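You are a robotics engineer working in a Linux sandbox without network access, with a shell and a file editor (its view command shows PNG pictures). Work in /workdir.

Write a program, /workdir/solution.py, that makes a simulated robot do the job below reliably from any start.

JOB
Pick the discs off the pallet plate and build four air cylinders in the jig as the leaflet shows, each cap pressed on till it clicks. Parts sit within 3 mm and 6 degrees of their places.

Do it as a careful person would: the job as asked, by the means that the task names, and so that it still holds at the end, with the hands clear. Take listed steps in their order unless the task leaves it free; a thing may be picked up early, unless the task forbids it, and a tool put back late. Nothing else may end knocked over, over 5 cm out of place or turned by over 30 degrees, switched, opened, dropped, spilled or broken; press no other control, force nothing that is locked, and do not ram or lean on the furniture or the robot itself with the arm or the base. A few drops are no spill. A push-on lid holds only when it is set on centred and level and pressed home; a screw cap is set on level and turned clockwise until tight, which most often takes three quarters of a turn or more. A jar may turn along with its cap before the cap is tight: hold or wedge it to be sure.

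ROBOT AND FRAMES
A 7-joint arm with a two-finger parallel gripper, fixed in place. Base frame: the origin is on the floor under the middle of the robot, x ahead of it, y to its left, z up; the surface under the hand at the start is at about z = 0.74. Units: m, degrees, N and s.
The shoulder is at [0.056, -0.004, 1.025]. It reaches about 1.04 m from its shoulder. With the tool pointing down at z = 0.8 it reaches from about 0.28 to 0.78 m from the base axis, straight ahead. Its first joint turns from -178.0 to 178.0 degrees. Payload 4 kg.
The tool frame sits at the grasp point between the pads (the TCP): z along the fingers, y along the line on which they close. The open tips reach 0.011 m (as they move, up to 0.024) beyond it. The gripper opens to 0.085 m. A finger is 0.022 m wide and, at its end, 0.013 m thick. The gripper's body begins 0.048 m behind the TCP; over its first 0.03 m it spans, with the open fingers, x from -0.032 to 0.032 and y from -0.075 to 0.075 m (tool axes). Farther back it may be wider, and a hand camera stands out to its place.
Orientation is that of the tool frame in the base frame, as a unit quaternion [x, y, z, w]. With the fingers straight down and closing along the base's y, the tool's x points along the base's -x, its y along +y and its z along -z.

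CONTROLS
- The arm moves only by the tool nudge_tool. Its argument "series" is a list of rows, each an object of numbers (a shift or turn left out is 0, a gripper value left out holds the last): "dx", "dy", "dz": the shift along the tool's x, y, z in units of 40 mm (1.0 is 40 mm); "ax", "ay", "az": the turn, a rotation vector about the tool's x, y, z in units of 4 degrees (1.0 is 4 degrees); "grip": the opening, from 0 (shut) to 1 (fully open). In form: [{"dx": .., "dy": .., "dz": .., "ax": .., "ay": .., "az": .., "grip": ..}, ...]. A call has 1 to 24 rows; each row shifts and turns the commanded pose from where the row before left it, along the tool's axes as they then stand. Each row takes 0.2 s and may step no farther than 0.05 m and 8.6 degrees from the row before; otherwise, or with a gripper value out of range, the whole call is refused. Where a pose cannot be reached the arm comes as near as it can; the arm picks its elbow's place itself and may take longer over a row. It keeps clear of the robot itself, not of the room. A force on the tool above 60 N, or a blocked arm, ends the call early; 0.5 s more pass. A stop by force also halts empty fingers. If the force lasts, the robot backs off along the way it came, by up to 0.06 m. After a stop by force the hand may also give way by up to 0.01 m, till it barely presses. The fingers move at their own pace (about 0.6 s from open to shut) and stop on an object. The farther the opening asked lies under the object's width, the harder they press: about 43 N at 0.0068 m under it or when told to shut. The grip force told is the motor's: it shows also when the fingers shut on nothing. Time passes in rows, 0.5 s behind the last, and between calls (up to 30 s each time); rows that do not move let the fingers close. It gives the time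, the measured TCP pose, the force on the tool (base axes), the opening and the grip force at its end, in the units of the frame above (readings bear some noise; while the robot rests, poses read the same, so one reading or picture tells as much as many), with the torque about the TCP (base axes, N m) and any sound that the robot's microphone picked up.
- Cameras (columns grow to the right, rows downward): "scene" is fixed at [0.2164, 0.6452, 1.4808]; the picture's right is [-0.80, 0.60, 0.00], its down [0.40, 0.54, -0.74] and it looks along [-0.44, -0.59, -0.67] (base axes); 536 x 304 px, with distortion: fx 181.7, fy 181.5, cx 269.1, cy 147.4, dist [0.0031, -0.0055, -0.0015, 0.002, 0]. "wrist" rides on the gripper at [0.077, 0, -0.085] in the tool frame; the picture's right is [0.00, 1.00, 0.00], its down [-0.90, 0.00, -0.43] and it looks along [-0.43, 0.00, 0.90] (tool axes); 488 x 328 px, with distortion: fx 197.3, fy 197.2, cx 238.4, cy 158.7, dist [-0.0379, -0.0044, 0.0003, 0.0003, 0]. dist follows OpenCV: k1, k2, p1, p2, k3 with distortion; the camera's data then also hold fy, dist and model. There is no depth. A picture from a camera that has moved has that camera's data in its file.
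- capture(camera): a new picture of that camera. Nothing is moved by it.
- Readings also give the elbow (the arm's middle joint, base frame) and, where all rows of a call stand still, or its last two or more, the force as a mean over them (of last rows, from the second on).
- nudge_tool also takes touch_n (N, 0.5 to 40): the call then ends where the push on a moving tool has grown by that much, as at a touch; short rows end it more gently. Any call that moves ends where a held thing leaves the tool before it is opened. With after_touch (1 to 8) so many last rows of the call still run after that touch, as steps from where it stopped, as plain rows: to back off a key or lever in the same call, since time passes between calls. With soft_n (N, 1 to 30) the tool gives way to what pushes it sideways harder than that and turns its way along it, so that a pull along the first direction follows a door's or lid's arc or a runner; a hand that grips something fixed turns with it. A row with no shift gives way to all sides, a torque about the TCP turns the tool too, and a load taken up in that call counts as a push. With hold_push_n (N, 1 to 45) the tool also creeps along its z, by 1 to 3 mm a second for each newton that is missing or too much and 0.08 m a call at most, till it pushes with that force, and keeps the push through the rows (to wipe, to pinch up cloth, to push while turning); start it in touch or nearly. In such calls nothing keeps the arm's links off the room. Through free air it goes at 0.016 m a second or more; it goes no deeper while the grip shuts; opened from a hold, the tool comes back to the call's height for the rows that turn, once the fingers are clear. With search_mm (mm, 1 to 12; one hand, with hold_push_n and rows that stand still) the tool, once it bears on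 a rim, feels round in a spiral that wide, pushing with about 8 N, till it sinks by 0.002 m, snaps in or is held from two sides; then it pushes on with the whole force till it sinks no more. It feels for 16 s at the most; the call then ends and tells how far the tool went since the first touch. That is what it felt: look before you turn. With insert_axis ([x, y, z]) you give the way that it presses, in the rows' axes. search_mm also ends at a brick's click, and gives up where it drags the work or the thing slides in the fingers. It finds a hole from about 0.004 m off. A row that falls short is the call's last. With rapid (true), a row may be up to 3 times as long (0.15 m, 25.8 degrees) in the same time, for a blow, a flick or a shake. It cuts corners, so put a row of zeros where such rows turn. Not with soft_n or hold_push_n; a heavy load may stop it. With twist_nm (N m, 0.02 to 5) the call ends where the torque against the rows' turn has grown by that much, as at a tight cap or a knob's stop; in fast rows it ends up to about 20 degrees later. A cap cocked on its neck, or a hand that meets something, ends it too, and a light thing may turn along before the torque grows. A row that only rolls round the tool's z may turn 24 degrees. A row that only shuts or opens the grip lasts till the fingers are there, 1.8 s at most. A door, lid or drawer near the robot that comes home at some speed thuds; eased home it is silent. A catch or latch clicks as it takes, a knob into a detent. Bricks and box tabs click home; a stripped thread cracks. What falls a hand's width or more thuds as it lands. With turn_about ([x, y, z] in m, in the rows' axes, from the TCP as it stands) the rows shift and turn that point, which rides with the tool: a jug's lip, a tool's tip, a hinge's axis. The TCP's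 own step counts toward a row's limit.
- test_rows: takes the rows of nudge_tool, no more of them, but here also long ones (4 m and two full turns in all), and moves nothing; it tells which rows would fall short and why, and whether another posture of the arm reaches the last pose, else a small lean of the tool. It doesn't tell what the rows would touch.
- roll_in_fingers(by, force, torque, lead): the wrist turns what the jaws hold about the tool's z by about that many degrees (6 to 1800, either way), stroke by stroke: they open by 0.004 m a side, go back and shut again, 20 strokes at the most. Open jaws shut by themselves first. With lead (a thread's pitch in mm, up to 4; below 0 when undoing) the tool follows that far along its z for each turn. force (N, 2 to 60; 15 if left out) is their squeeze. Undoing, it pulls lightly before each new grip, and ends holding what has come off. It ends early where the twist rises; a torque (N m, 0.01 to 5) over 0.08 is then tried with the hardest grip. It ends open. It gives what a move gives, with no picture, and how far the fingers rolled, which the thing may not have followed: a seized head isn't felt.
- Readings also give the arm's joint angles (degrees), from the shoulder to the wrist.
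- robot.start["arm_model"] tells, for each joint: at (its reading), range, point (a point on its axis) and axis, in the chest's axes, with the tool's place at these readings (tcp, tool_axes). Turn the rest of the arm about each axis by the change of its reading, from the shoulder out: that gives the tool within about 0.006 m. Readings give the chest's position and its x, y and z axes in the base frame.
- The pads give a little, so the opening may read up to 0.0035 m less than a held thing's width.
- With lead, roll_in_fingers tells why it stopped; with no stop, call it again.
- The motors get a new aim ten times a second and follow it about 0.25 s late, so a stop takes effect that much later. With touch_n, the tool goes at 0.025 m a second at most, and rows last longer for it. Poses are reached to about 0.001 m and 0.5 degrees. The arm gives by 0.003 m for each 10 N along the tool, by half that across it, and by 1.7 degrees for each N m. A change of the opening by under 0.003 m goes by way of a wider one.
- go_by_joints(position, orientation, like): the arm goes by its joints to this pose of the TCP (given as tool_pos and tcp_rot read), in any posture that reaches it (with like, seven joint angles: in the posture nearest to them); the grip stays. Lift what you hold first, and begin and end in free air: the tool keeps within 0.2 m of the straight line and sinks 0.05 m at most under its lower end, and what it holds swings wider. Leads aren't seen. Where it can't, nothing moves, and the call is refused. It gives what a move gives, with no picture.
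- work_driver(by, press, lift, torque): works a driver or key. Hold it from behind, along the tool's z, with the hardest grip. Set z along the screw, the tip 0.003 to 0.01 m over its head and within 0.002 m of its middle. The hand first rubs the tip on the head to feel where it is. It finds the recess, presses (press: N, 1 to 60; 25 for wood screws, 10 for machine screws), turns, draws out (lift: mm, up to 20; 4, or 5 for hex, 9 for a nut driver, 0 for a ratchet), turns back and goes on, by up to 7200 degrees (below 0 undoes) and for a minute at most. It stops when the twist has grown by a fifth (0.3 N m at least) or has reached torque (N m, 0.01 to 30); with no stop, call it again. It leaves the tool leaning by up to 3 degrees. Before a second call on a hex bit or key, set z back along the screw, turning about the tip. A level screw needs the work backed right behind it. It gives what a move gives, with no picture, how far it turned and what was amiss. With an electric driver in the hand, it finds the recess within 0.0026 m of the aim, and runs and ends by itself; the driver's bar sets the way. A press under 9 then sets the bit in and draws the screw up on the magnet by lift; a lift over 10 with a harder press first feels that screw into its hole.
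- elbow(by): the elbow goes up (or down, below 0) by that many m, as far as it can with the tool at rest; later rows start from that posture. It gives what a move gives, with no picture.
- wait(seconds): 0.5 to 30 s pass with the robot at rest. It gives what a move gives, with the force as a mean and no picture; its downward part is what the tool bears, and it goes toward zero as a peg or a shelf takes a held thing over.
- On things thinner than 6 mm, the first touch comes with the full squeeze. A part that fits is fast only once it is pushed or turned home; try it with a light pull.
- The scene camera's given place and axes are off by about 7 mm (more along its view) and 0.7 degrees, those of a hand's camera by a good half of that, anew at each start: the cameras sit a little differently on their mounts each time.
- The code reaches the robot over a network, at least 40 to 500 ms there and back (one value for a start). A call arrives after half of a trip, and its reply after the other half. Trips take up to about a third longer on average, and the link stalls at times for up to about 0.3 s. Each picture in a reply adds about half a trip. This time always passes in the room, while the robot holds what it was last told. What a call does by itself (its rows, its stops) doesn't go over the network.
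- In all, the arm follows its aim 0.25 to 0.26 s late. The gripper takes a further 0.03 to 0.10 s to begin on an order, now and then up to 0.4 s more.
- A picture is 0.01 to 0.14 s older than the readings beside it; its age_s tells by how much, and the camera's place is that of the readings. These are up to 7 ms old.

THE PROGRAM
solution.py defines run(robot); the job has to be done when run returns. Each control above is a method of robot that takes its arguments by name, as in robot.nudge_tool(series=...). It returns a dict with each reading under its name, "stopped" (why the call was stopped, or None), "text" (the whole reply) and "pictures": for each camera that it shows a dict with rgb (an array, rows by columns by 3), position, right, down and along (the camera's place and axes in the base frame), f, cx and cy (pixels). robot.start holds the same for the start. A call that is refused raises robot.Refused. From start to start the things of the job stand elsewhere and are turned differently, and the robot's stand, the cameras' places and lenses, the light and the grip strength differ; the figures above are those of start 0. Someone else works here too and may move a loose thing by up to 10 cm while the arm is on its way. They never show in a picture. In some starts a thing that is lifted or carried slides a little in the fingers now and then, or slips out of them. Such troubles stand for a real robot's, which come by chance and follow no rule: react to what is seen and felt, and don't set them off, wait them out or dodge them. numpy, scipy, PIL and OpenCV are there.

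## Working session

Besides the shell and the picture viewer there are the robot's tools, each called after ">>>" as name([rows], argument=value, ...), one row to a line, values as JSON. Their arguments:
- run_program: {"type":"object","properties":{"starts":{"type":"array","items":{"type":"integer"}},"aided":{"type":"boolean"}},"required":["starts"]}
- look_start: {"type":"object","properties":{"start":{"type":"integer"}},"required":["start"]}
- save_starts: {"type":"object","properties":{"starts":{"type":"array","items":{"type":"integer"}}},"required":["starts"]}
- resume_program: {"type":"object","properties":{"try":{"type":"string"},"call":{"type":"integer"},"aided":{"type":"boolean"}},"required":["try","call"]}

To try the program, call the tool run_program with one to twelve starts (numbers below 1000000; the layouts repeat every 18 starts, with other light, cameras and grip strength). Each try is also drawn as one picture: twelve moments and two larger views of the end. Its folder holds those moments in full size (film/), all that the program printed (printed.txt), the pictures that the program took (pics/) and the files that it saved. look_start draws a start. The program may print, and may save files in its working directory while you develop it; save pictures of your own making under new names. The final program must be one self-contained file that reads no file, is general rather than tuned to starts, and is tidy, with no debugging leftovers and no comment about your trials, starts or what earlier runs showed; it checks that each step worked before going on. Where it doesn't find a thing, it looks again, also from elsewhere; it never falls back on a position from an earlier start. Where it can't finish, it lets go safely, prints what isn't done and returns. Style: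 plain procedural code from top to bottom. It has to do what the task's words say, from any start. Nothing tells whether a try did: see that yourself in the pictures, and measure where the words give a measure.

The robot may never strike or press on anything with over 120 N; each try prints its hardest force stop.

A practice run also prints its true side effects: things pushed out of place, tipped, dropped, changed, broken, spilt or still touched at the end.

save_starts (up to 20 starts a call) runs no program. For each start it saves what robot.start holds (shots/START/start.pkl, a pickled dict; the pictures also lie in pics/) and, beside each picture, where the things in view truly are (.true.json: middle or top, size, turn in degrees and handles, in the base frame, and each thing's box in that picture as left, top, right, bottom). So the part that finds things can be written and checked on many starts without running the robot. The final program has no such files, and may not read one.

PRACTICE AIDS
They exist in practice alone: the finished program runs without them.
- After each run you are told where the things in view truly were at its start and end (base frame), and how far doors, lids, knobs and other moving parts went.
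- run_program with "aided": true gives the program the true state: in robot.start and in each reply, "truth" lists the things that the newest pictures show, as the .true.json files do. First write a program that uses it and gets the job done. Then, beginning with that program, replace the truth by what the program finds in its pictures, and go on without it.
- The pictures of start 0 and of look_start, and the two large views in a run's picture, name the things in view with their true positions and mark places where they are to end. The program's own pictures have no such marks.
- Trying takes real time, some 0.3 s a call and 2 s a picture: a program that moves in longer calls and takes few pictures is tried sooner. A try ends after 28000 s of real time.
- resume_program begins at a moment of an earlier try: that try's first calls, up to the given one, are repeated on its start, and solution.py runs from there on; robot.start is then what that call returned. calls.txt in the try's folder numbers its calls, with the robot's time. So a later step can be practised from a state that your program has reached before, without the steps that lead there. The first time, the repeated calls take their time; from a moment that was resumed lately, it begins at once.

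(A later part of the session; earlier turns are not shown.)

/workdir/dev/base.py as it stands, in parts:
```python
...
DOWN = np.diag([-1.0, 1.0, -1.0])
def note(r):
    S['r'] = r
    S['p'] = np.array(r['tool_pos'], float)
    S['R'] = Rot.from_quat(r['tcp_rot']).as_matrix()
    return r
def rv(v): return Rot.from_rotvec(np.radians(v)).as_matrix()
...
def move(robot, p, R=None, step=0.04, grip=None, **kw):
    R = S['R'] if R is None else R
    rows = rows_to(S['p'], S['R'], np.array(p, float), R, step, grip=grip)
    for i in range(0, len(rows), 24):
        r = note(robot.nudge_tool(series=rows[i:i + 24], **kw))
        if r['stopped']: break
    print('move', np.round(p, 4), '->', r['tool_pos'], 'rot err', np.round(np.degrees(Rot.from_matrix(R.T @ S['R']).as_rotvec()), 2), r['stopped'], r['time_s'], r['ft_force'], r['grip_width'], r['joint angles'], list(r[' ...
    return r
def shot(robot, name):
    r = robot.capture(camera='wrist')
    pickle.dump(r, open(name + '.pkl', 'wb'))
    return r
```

View /workdir/v/y0.png

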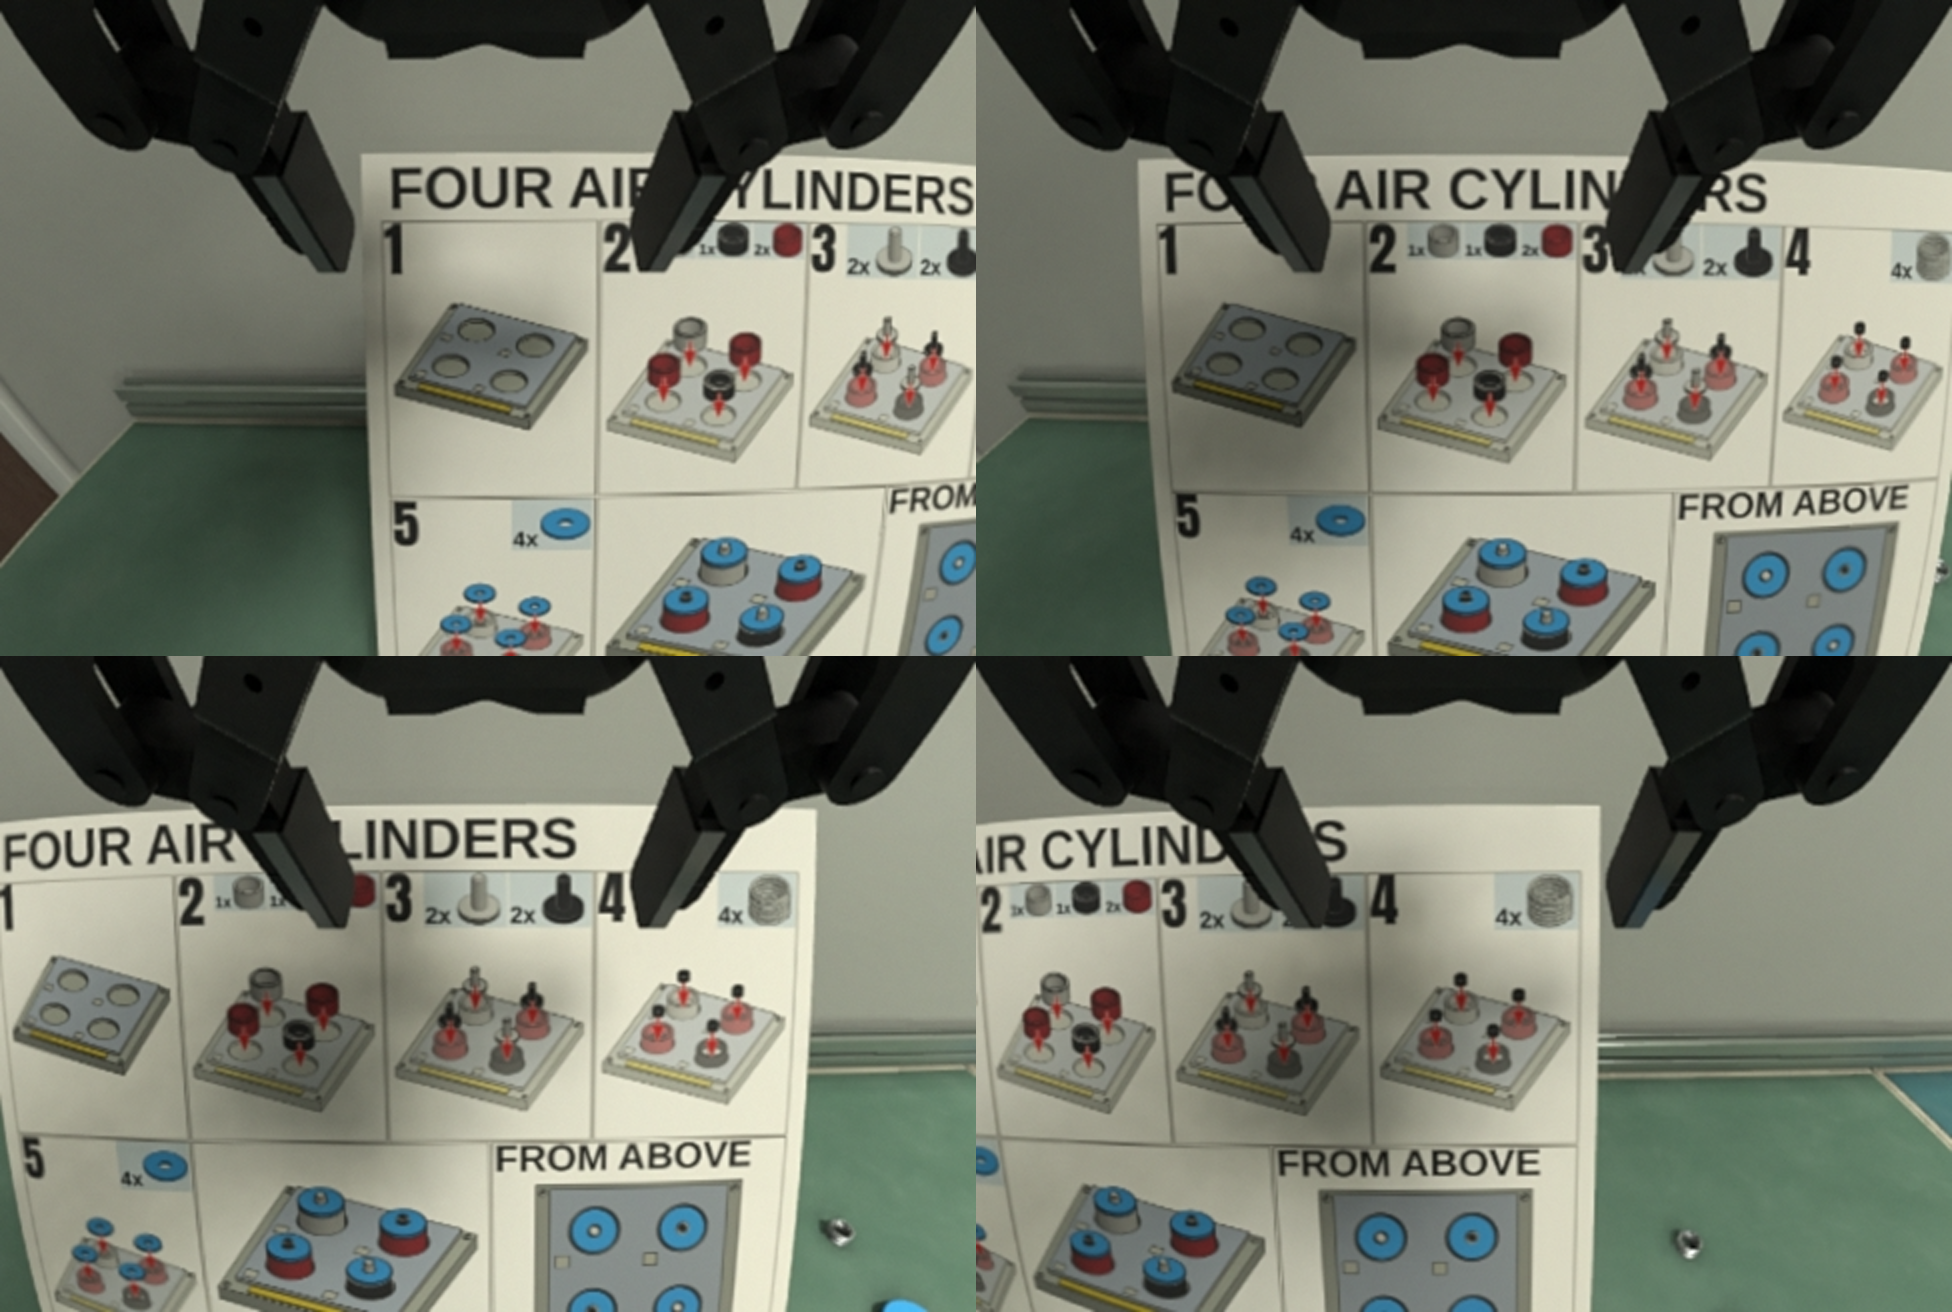

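View /workdir/v/y1.png

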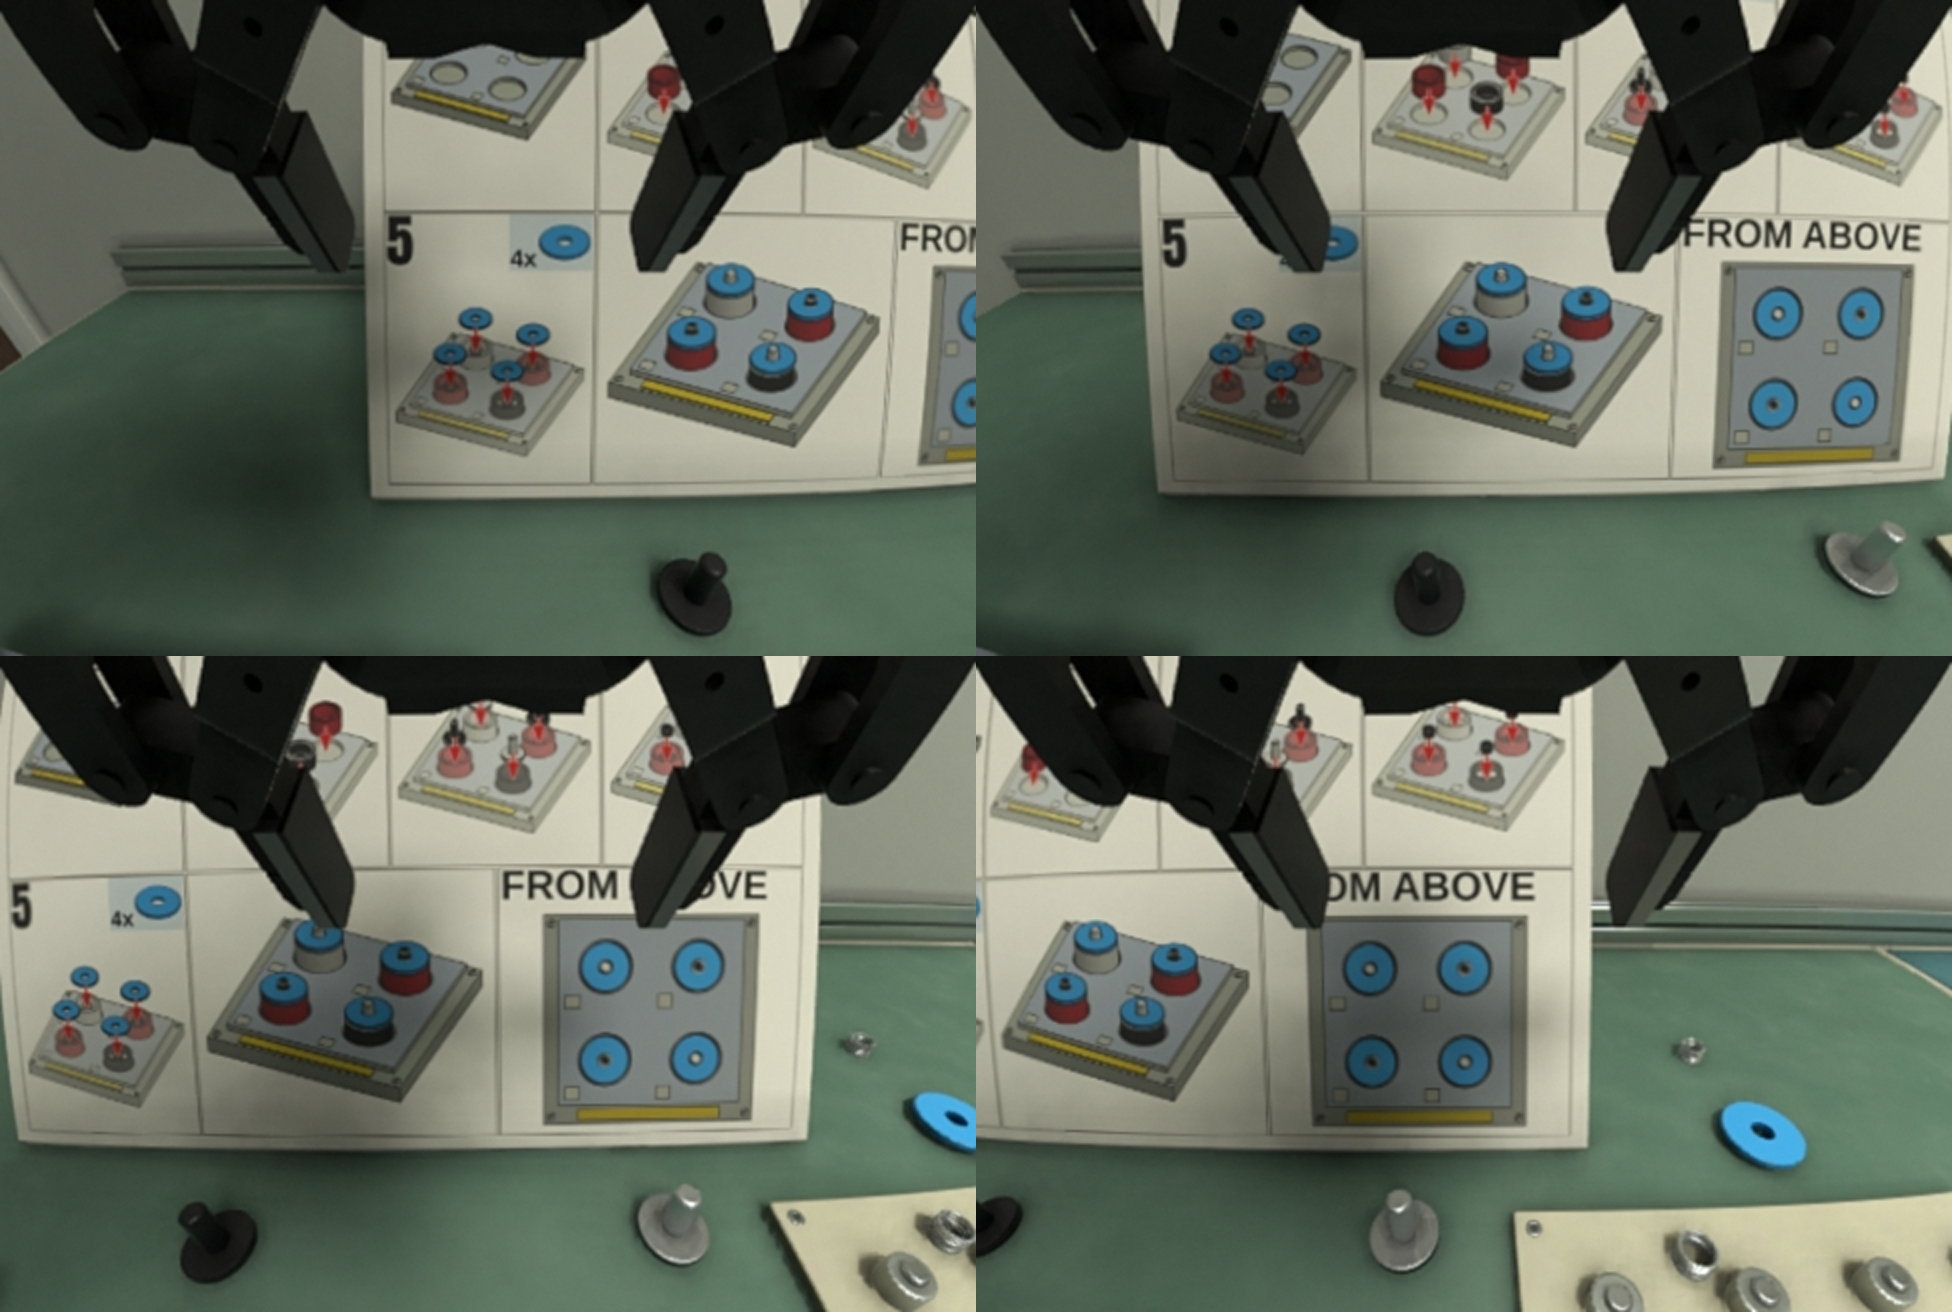

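```bash
cd /workdir
sed -i "s/^    pickle.dump(r, open/    r['reading'] = {k: v for k, v in S['r'].items() if k != 'pictures'}\n    pickle.dump(r, open/" dev/base.py
cat dev/base.py > solution.py; cat >> solution.py <<'EOF'
def pose(yaw, lean=0):
    return rv([0, 0, yaw]) @ rv([0, -lean, 0]) @ DOWN
def view(robot, name, target, yaw, lean, dist):
    R = pose(yaw, lean)
    p = np.array(target) - R @ (np.array([0.077, 0, -0.085]) + dist * np.array([-0.43, 0, 0.9]))
    move(robot, p, R)
    note(robot.wait(seconds=0.5))
    shot(robot, name)
def run(robot):
    note(robot.start)
    J = [0.5, 0.02, 0.76]
    k = 0
    for yaw, lean, dist in [(0, 0, 0.25), (0, -25, 0.2), (0, 0, 0.18), (-45, 0, 0.2), (-90, 0, 0.2), (-90, -25, 0.2), (-130, 0, 0.2), (-90, 15, 0.2), (0, 15, 0.2), (45, 0, 0.2), (90, 0, 0.2), (90, -25, 0.2), (0, -10, 0.3)]:
        view(robot, f'j{k}', J, yaw, lean, dist); k += 1
    view(robot, 'p0', [0.54, 0.27, 0.8], 0, -25, 0.2)
    view(robot, 'p1', [0.54, 0.27, 0.8], 0, 10, 0.17)
    view(robot, 'p2', [0.54, 0.27, 0.8], 60, 10, 0.17)
    view(robot, 'x', [0.55, -0.24, 0.75], 0, -25, 0.3)
    view(robot, 't0', [0.55, -0.24, 0.75], 0, -25, 0.2)
    view(robot, 't1', [0.55, -0.24, 0.75], 0, 0, 0.17)
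    view(robot, 't2', [0.58, -0.2, 0.75], 0, 30, 0.2)
    view(robot, 't3', [0.63, -0.22, 0.75], -30, 40, 0.2)
    view(robot, 't4', [0.6, -0.41, 0.75], -30, 40, 0.2)
    view(robot, 't5', [0.6, -0.41, 0.75], -30, 0, 0.16)
EOF
```

```text
(no output)
```

>>> run_program(starts=[5], aided=true)

```text
start 5: the program ran to its end; ended at 95 s after 69 calls; force stops 0; side effects: none; picture: runs/004_start5/film.png
truly, at the start (base frame, m): cylinder disc middle [0.509, 0.333, 0.798], turned -90.0 degrees; rod piston middle [0.629, -0.416, 0.755], turned 12.0 degrees; return spring middle [0.487, -0.261, 0.753], turned 64.0 degrees; cylinder disc middle [0.571, 0.207, 0.797], turned -90.0 degrees; rod piston middle [0.573, -0.4, 0.755], turned 43.0 degrees; return spring middle [0.379, -0.281, 0.745], turned -97.0 degrees; cylinder disc middle [0.571, 0.333, 0.798], turned -90.0 degrees; rod piston middle [0.647, -0.084, 0.755], turned -47.0 degrees; cylinder disc middle [0.509, 0.207, 0.798], turned -90.0 degrees; rod piston middle [0.64, 0.107, 0.755], turned -40.0 degrees; return spring middle [0.633, -0.198, 0.753], turned 16.0 degrees; cylinder cap middle [0.54, -0.255, 0.753], turned 88.0 degrees; cylinder cap middle [0.561, -0.175, 0.756], turned -117.0 degrees; cylinder cap middle [0.435, -0.118, 0.744], turned -112.0 degrees; cylinder cap middle [0.694, -0.264, 0.744], turned 135.0 degrees; leaflet middle [0.782, 0.041, 0.873], turned -90.0 degrees
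truly, at the end (base frame, m): cylinder disc middle [0.509, 0.333, 0.798], turned -90.0 degrees; rod piston middle [0.629, -0.416, 0.755], turned 12.0 degrees; cylinder disc middle [0.571, 0.207, 0.797], turned -90.0 degrees; rod piston middle [0.573, -0.4, 0.755], turned 43.0 degrees; cylinder disc middle [0.571, 0.333, 0.798], turned -90.0 degrees; rod piston middle [0.647, -0.084, 0.755], turned -47.0 degrees; return spring middle [0.76, -0.256, 0.745], turned -32.0 degrees; cylinder disc middle [0.509, 0.207, 0.798], turned -90.0 degrees; rod piston middle [0.64, 0.107, 0.755], turned -40.0 degrees; return spring middle [0.633, -0.198, 0.753], turned 16.0 degrees; cylinder cap middle [0.54, -0.255, 0.753], turned 88.0 degrees; cylinder cap middle [0.561, -0.175, 0.756], turned -117.0 degrees; cylinder cap middle [0.435, -0.118, 0.744], turned -112.0 degrees; cylinder cap middle [0.694, -0.264, 0.744], turned 135.0 degrees; air valve middle [0.607, -0.699, 0.779], turned -89.0 degrees; gasket middle [0.505, -0.699, 0.757], turned -90.0 degrees
t err [ 0.07 -0.17 -0.36] None 30.6 [-0.2, -0.3, -0.2] 0.0849 [54.6, 74.7, 107.8, 127.4, -81.8, 90.5, -104.2] []
move [0.4936 0.0136 0.855 ] -> [0.4944, 0.0143, 0.8542] rot err [-0.21 -0.09 -0.03] None 34.7 [-0.2, -0.1, 0.9] 0.0849 [47.4, 72.3, 100.1, 106.4, -70.1, 94.5, -73.7] []
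move [0.5   0.011 0.855] -> [0.4984, 0.0107, 0.8554] rot err [ 0.08 -0.24  0.16] None 38.6 [-0.3, -0.3, -0.8] 0.0849 [47.1, 67.8, 95.2, 105.8, -67.4, 88.9, -30.8] []
move [0.5    0.052  0.8499] -> [0.5005, 0.053, 0.8505] rot err [-0.02  0.5   0.08] None 42.2 [0.0, -0.2, 0.2] 0.0849 [64.4, 82.1, 102.6, 99.5, -59.8, 85.4, -52.0] []
move [0.4809 0.02   0.9512] -> [0.4809, 0.0185, 0.9511] rot err [-0.09  0.21 -0.24] None 47.5 [-1.2, 0.3, -1.2] 0.0849 [45.3, 58.9, 95.7, 90.8, -51.0, 101.3, -130.5] []
move [0.572  0.27   0.8899] -> [0.5601, 0.2357, 0.8962] rot err [ 0.25 -2.16 -0.06] None 51.6 [-0.2, 1.2, 0.5] 0.0849 [41.0, 70.3, 77.3, 45.9, -65.4, 117.7, -175.8] []
move [0.532  0.27   0.8676] -> [0.5324, 0.2692, 0.8683] rot err [-0.01 -0.21 -0.11] None 55.5 [0.4, -0.2, -0.1] 0.0849 [73.7, 66.1, 89.3, 93.3, -69.6, 78.4, -160.5] []
move [0.536  0.2631 0.8676] -> [0.5351, 0.2642, 0.867] rot err [ 0.06 -0.18  0.12] None 60.1 [0.0, -0.4, 0.1] 0.0849 [65.3, 57.7, 77.3, 93.2, -67.9, 76.0, -97.1] []
move [ 0.5811 -0.24    0.9396] -> [0.5806, -0.2419, 0.9409] rot err [ 0.06 -0.04  0.25] None 66.8 [-0.4, -0.4, 0.1] 0.0849 [-13.7, 65.7, 39.3, 23.3, -22.4, 117.3, -148.2] []
move [ 0.582  -0.24    0.8399] -> [0.5829, -0.2415, 0.8399] rot err [-0.11  0.18 -0.02] None 70.2 [-0.4, -0.4, -0.4] 0.0849 [-11.0, 69.9, 38.5, 34.6, -22.8, 103.8, -147.4] []
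move [ 0.5539 -0.24    0.818 ] -> [0.5541, -0.2375, 0.8175] rot err [ 0.34  0.   -0.23] None 73.9 [0.3, 0.5, -0.5] 0.0849 [-6.1, 49.0, 35.4, 83.5, -30.9, 57.4, -130.8] []
move [ 0.5247 -0.2     0.8278] -> [0.5245, -0.2004, 0.828] rot err [-0.55 -0.13  0.15] None 78.0 [-0.1, 0.5, 0.5] 0.0849 [-49.4, 35.5, -22.1, 119.9, -72.4, 4.3, -74.7] []
move [ 0.5711 -0.186   0.817 ] -> [0.5712, -0.1858, 0.8175] rot err [ 0.49  0.03 -0.21] None 82.0 [-0.1, -0.2, -0.9] 0.0849 [-50.4, 54.1, -54.5, 123.8, -56.3, -53.4, -119.7] []
move [ 0.5411 -0.376   0.817 ] -> [0.5407, -0.3778, 0.8156] rot err [-0.23 -0.11  0.32] None 86.5 [0.4, -0.5, 0.0] 0.0849 [-72.7, 53.6, -46.9, 111.8, -51.8, -26.6, -100.0] []
move [ 0.6071 -0.4141  0.809 ] -> [0.6081, -0.4113, 0.8083] rot err [ 0.22 -0.06 -0.09] None 92.4 [0.4, -0.7, 0.9] 0.0849 [-48.0, 70.5, -42.9, 39.3, -139.1, -79.7, -7.9] []
```

```bash
cd /workdir; cat > dev/sheet.py <<'EOF'
import sys,pickle,cv2,numpy as np
def sheet(d,names,out,cols=2,sc=2,crop=None):
    I=[]
    for n in names:
        im=pickle.load(open(f'{d}/{n}.pkl','rb'))['pictures']['wrist']['rgb'][...,::-1] if not n.endswith('png') else cv2.imread(f'{d}/{n}')
        if crop: im=im[crop[1]:crop[3],crop[0]:crop[2]]
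        im=cv2.resize(im,None,fx=sc,fy=sc,interpolation=cv2.INTER_CUBIC); cv2.putText(im,n,(5,20),0,0.6,(0,255,255),2); I.append(im)
    while len(I)%cols: I.append(I[0]*0)
    cv2.imwrite(out,np.vstack([np.hstack(I[i:i+cols]) for i in range(0,len(I),cols)]))
if __name__=='__main__':
    crop=[int(x) for x in sys.argv[5].split(',')] if len(sys.argv)>5 else None
    sheet(sys.argv[1],sys.argv[2].split(','),'v/x.png',int(sys.argv[3]),float(sys.argv[4]),crop)
EOF
python3 dev/sheet.py runs/004_start5 t0,t1,t2,t3,t4,t5 2 3 90,50,390,250; cp v/x.png v/y0.png; python3 dev/sheet.py runs/004_start5 j1,j2,j8,p0,p1,p2 2 3 90,50,390,250; head -9 runs/004_start5/printed.txt
```

```text
move [0.4695 0.02   0.9   ] -> [0.4681, 0.02, 0.898] rot err [0.11 0.   0.  ] None 1.8 [0.6, 0.4, 0.6] 0.0849 [32.8, 27.4, 42.3, 107.7, -22.5, 53.4, -160.0] []
move [0.532  0.02   0.8499] -> [0.5329, 0.0202, 0.8509] rot err [0.   0.07 0.  ] None 5.4 [1.0, -1.0, -0.3] 0.0849 [18.7, 55.2, 36.4, 68.5, -24.5, 90.1, -163.2] []
move [0.4996 0.02   0.837 ] -> [0.5007, 0.0205, 0.8379] rot err [ 0.23 -0.11  0.  ] None 9.2 [0.9, 0.4, 0.0] 0.0849 [28.3, 36.8, 38.4, 105.6, -29.8, 47.9, -155.0] []
move [0.4936 0.0264 0.855 ] -> [0.4929, 0.0261, 0.8554] rot err [-0.26 -0.02 -0.08] None 13.1 [-0.2, -0.8, -0.8] 0.0849 [48.0, 53.3, 78.7, 106.8, -56.5, 71.2, -175.5] []
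move [0.5   0.029 0.855] -> [0.4951, 0.0265, 0.8552] rot err [ -0.08   0.08 -29.9 ] None 17.1 [0.4, 0.4, 0.6] 0.0849 [44.0, 88.7, 118.4, 106.1, -80.2, 116.9, -175.4] []
move [ 0.5    -0.012   0.8499] -> [0.4935, 0.0237, 0.8551] rot err [  5.82 -23.15 -28.54] None 20.1 [-0.7, 0.6, 0.3] 0.0849 [43.2, 88.2, 117.9, 106.6, -80.3, 117.1, -175.2] []
move [0.5058 0.0269 0.855 ] -> [0.4935, 0.0232, 0.8552] rot err [ -0.12   1.42 -68.4 ] None 23.2 [0.3, 0.6, 0.0] 0.0849 [43.2, 88.2, 117.9, 106.7, -80.2, 117.1, -175.5] []
move [0.5    0.0533 0.8494] -> [0.4926, 0.023, 0.8551] rot err [ -4.22  15.84 -28.29] None 26.1 [-0.5, 0.1, -0.2] 0.0849 [43.2, 88.2, 117.9, 106.9, -80.1, 117.1, -175.3] []
move [0.4667 0.02   0.8494] -> [0.4663, 0.0199, 0.8487] rot err [ 0.07 -0.17 -0.36] None 30.6 [-0.2, -0.3, -0.2] 0.0849 [54.6, 74.7, 107.8, 127.4, -81.8, 90.5, -104.2] []
```

View /workdir/v/y0.png

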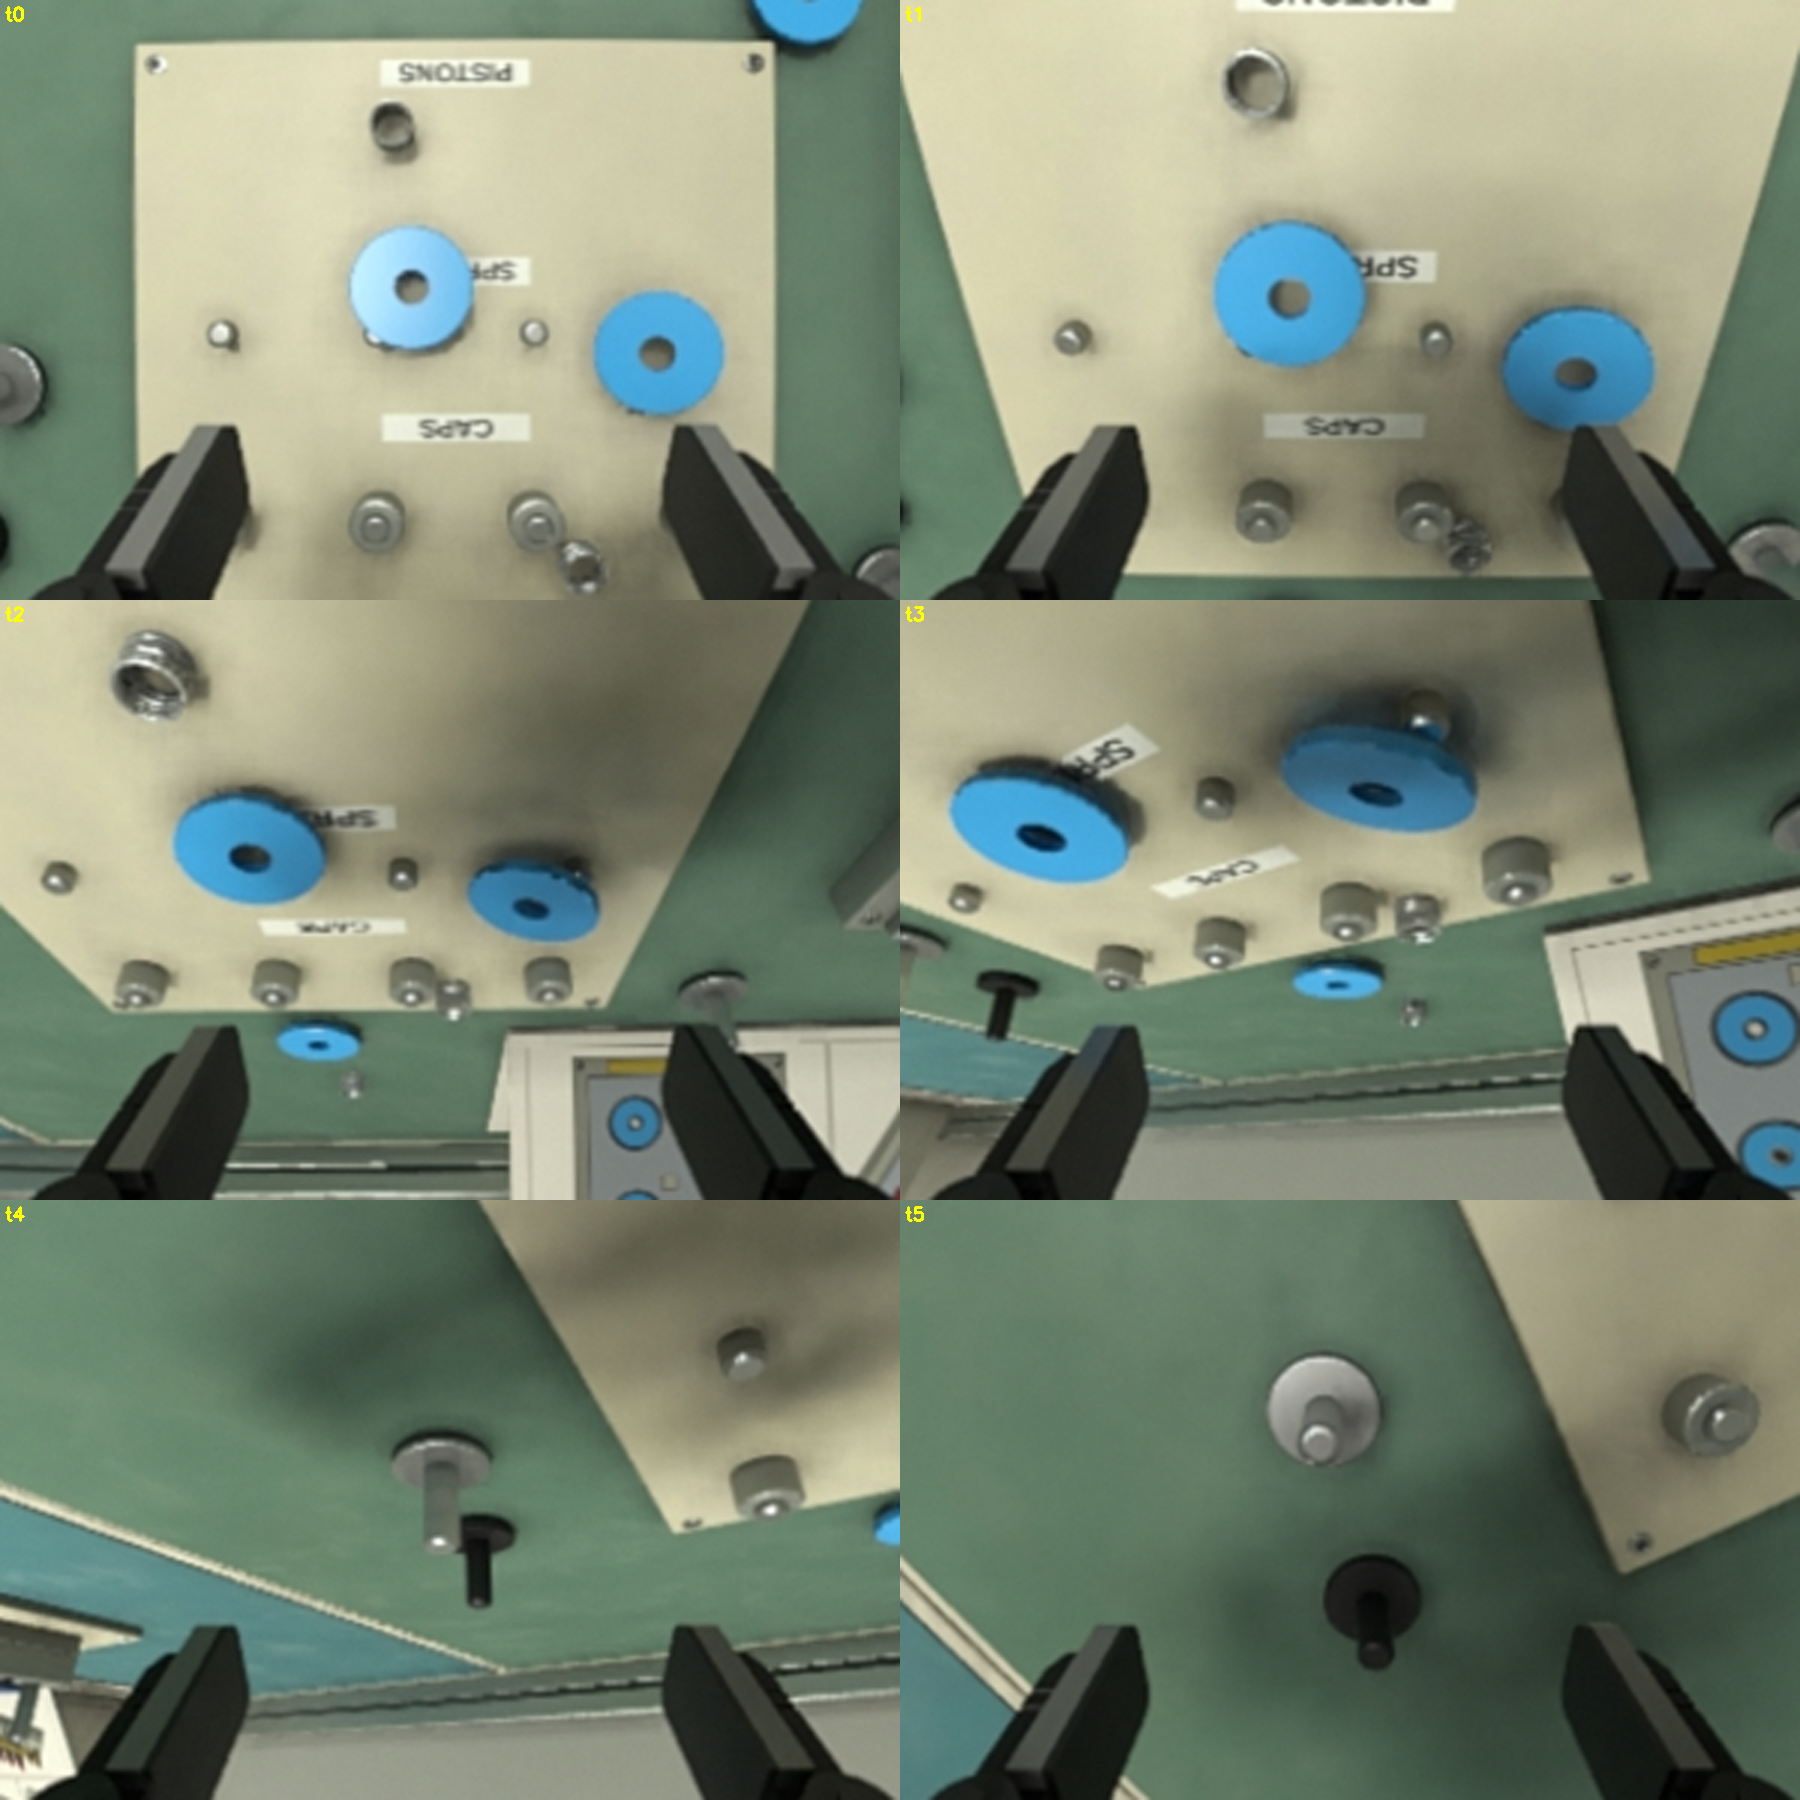

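View /workdir/v/x.png

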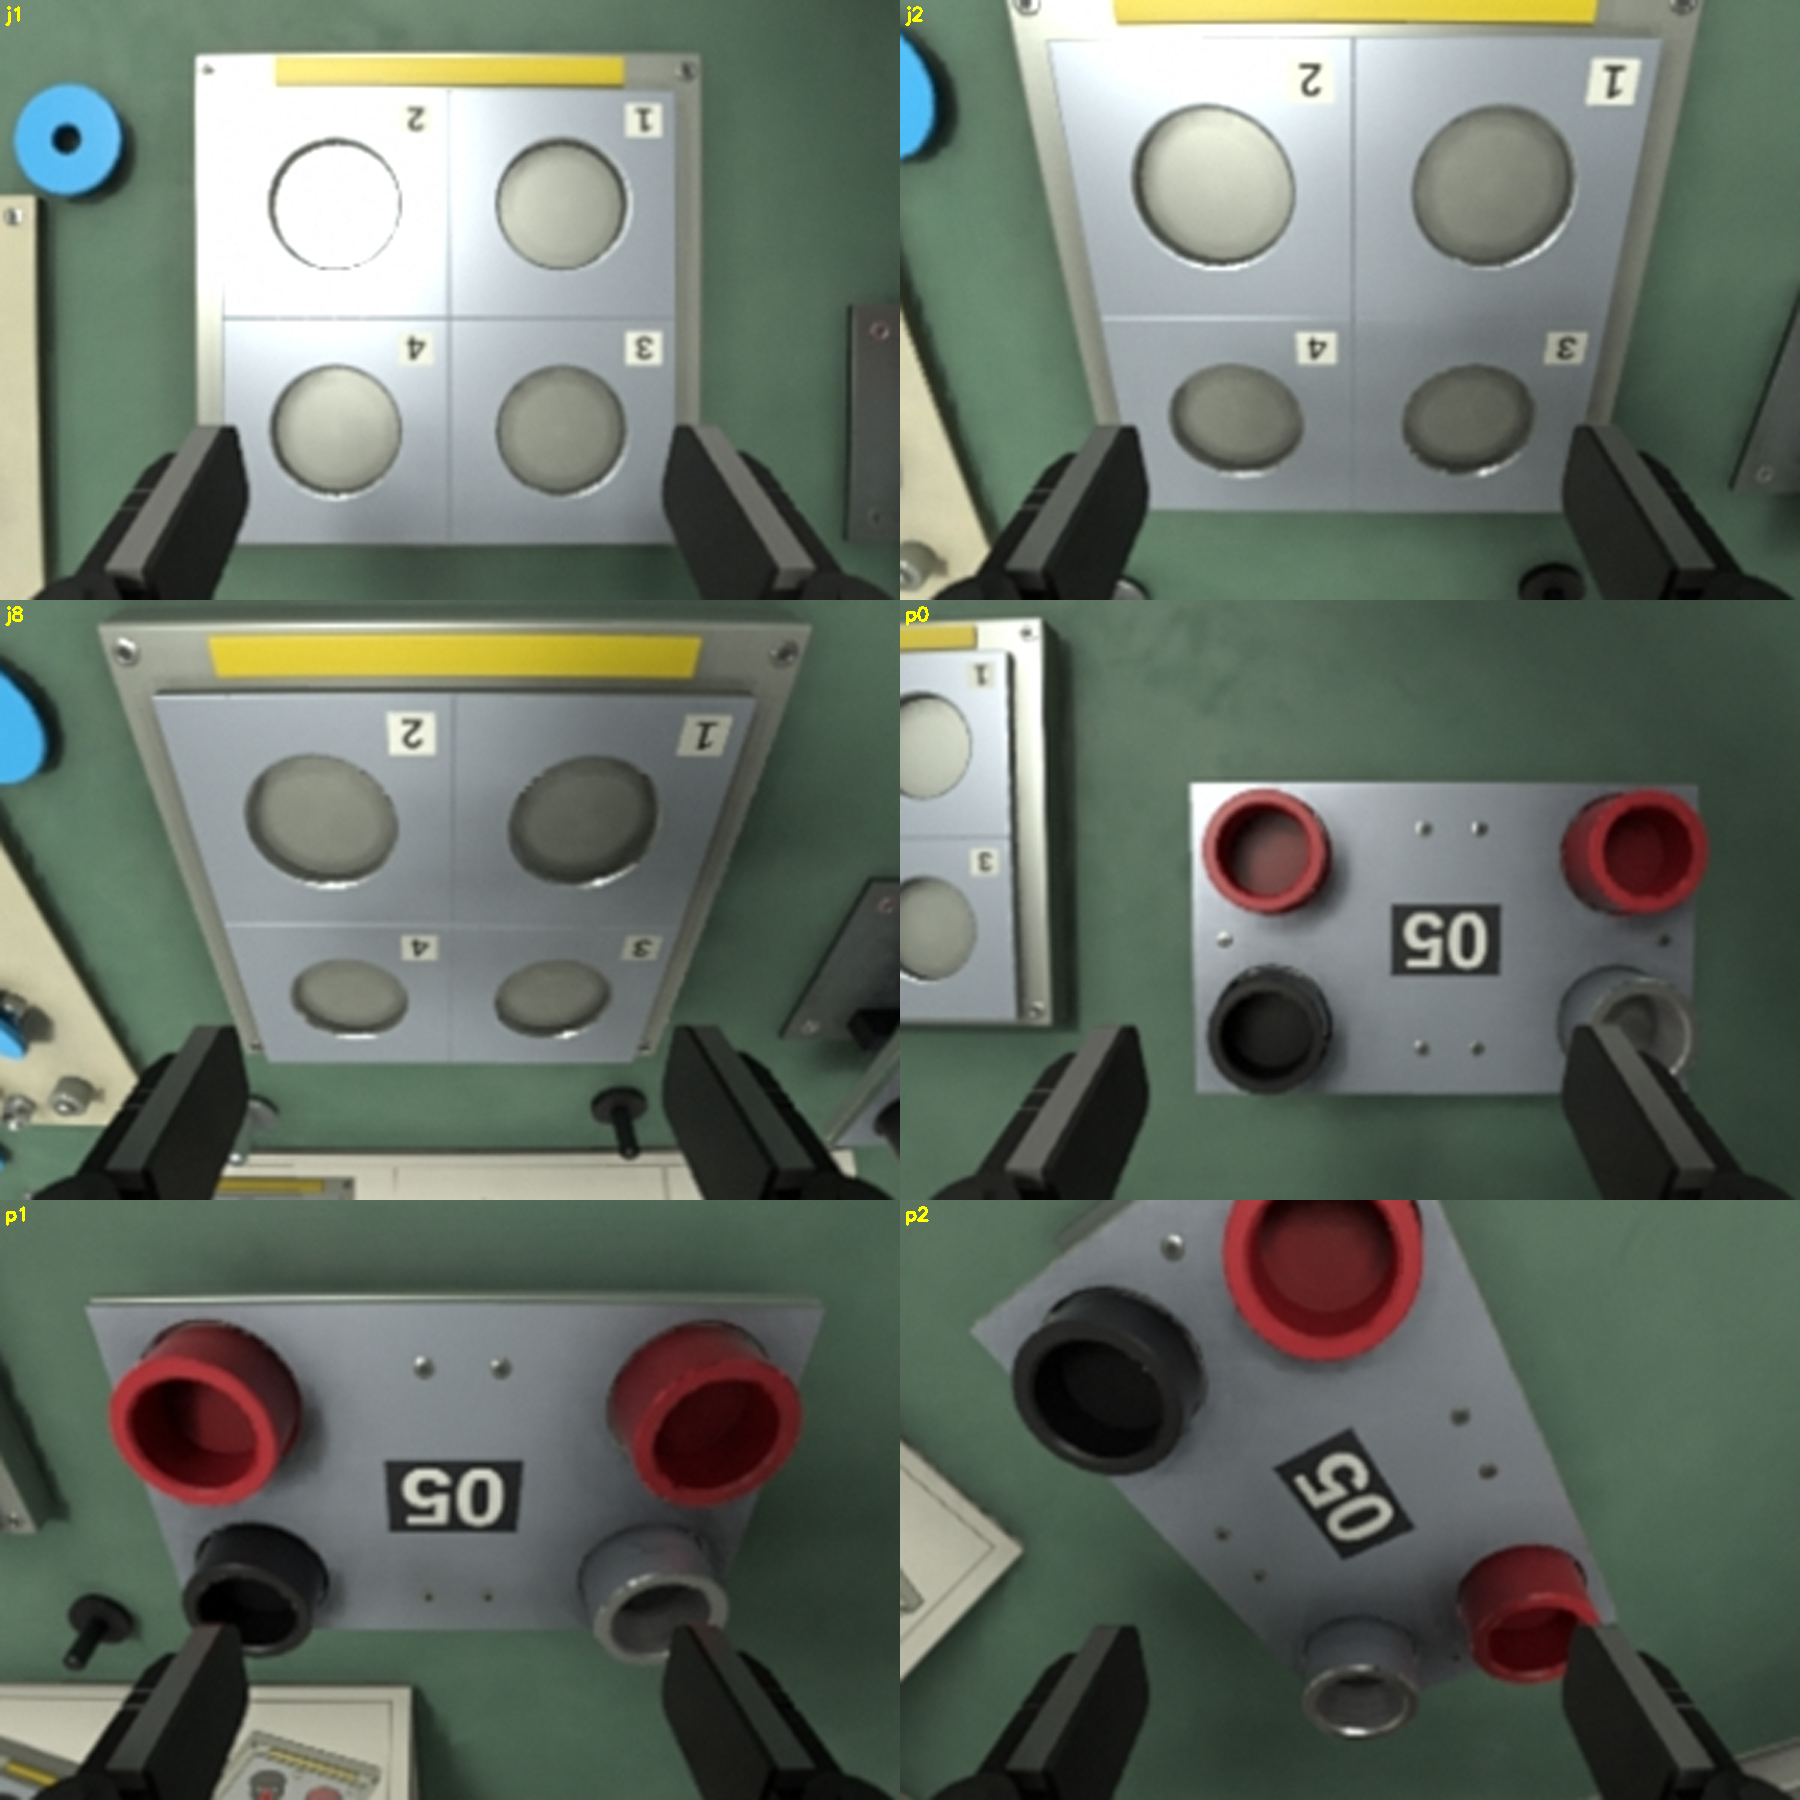

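```bash
cd /workdir; cat > dev/vis0.py <<'EOF'
import numpy as np, cv2, pickle
from scipy.spatial.transform import Rotation as Rot
from scipy.optimize import least_squares
def load(path):
    r=pickle.load(open(path,'rb')); p=r['pictures']['wrist']
    A=np.column_stack([p['right'],p['down'],p['along']]); u,_,vt=np.linalg.svd(A)
    return dict(rgb=p['rgb'],pos0=np.array(p['position']),A0=u@vt,K=np.array([p['f'],p['fy'],p['cx'],p['cy']]),dist=p['dist'],reading=r.get('reading'))
def cam(v,c): return v['pos0']+v['A0']@c[:3], v['A0']@Rot.from_rotvec(c[3:6]).as_matrix()
def project(v,P,c=np.zeros(6)):
    pos,A=cam(v,c); Q=(P-pos)@A
    x,y=Q[...,0]/Q[...,2],Q[...,1]/Q[...,2]; k1,k2,p1,p2,k3=v['dist']; r=x*x+y*y
    K=v['K'].copy()
    if len(c)>6: K=K+np.array([c[6],c[6],c[7],c[8]]); k1=k1+c[9]
    s=1+r*(k1+r*(k2+r*k3))
    return np.stack([K[0]*(x*s+2*p1*x*y+p2*(r+2*x*x))+K[2],K[1]*(y*s+p1*(r+2*y*y)+2*p2*x*y)+K[3]],-1)
def ortho(v,C,half,res,c=np.zeros(6)):
    g=np.arange(-half,half+res/2,res); P=np.stack(np.broadcast_arrays(C[0]+g[:,None],C[1]+g[None,:],C[2]),-1)
    uv=project(v,P,c).astype(np.float32)
    return cv2.remap(v['rgb'],uv[...,0],uv[...,1],cv2.INTER_CUBIC)
EOF
cat > dev/t1.py <<'EOF'
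import sys; sys.path.insert(0,'dev')
from vis0 import *
V=[load(f'runs/004_start5/j{k}.pkl') for k in [0,1,2,3,4,8,9,10,11,12]]
for v in V[:10]:
    R=Rot.from_quat(v['reading']['tcp_rot']).as_matrix(); print((R.T@(v['pos0']-v['reading']['tool_pos'])).round(4), np.degrees(Rot.from_matrix(R.T@v['A0']).as_rotvec()).round(2))
I=[ortho(v,[0.5,0.02,0.765],0.11,0.0005) for v in V[:8]]
cv2.imwrite('v/x.png',np.vstack([np.hstack(I[:4]),np.hstack(I[4:])])[...,::-1])
EOF
python3 dev/t1.py
```

```text
[ 0.0753 -0.0005 -0.0843] [-20.04 -20.06  88.51]
[ 0.0752 -0.0008 -0.085 ] [-20.08 -20.05  88.43]
[ 0.075  -0.0011 -0.0842] [-20.06 -19.97  88.43]
[ 0.0754  0.0005 -0.0838] [-20.11 -20.04  88.53]
[ 0.0759  0.0009 -0.0838] [-20.05 -20.07  88.47]
[ 0.0754 -0.0005 -0.0839] [-19.98 -19.99  88.61]
[ 0.0763 -0.0016 -0.0844] [-20.   -20.06  88.49]
[ 0.0776 -0.0015 -0.0841] [-19.93 -20.12  88.46]
[ 0.0772 -0.0017 -0.0842] [-19.95 -19.93  88.43]
[ 0.075  -0.0005 -0.0847] [-20.06 -20.06  88.54]
```

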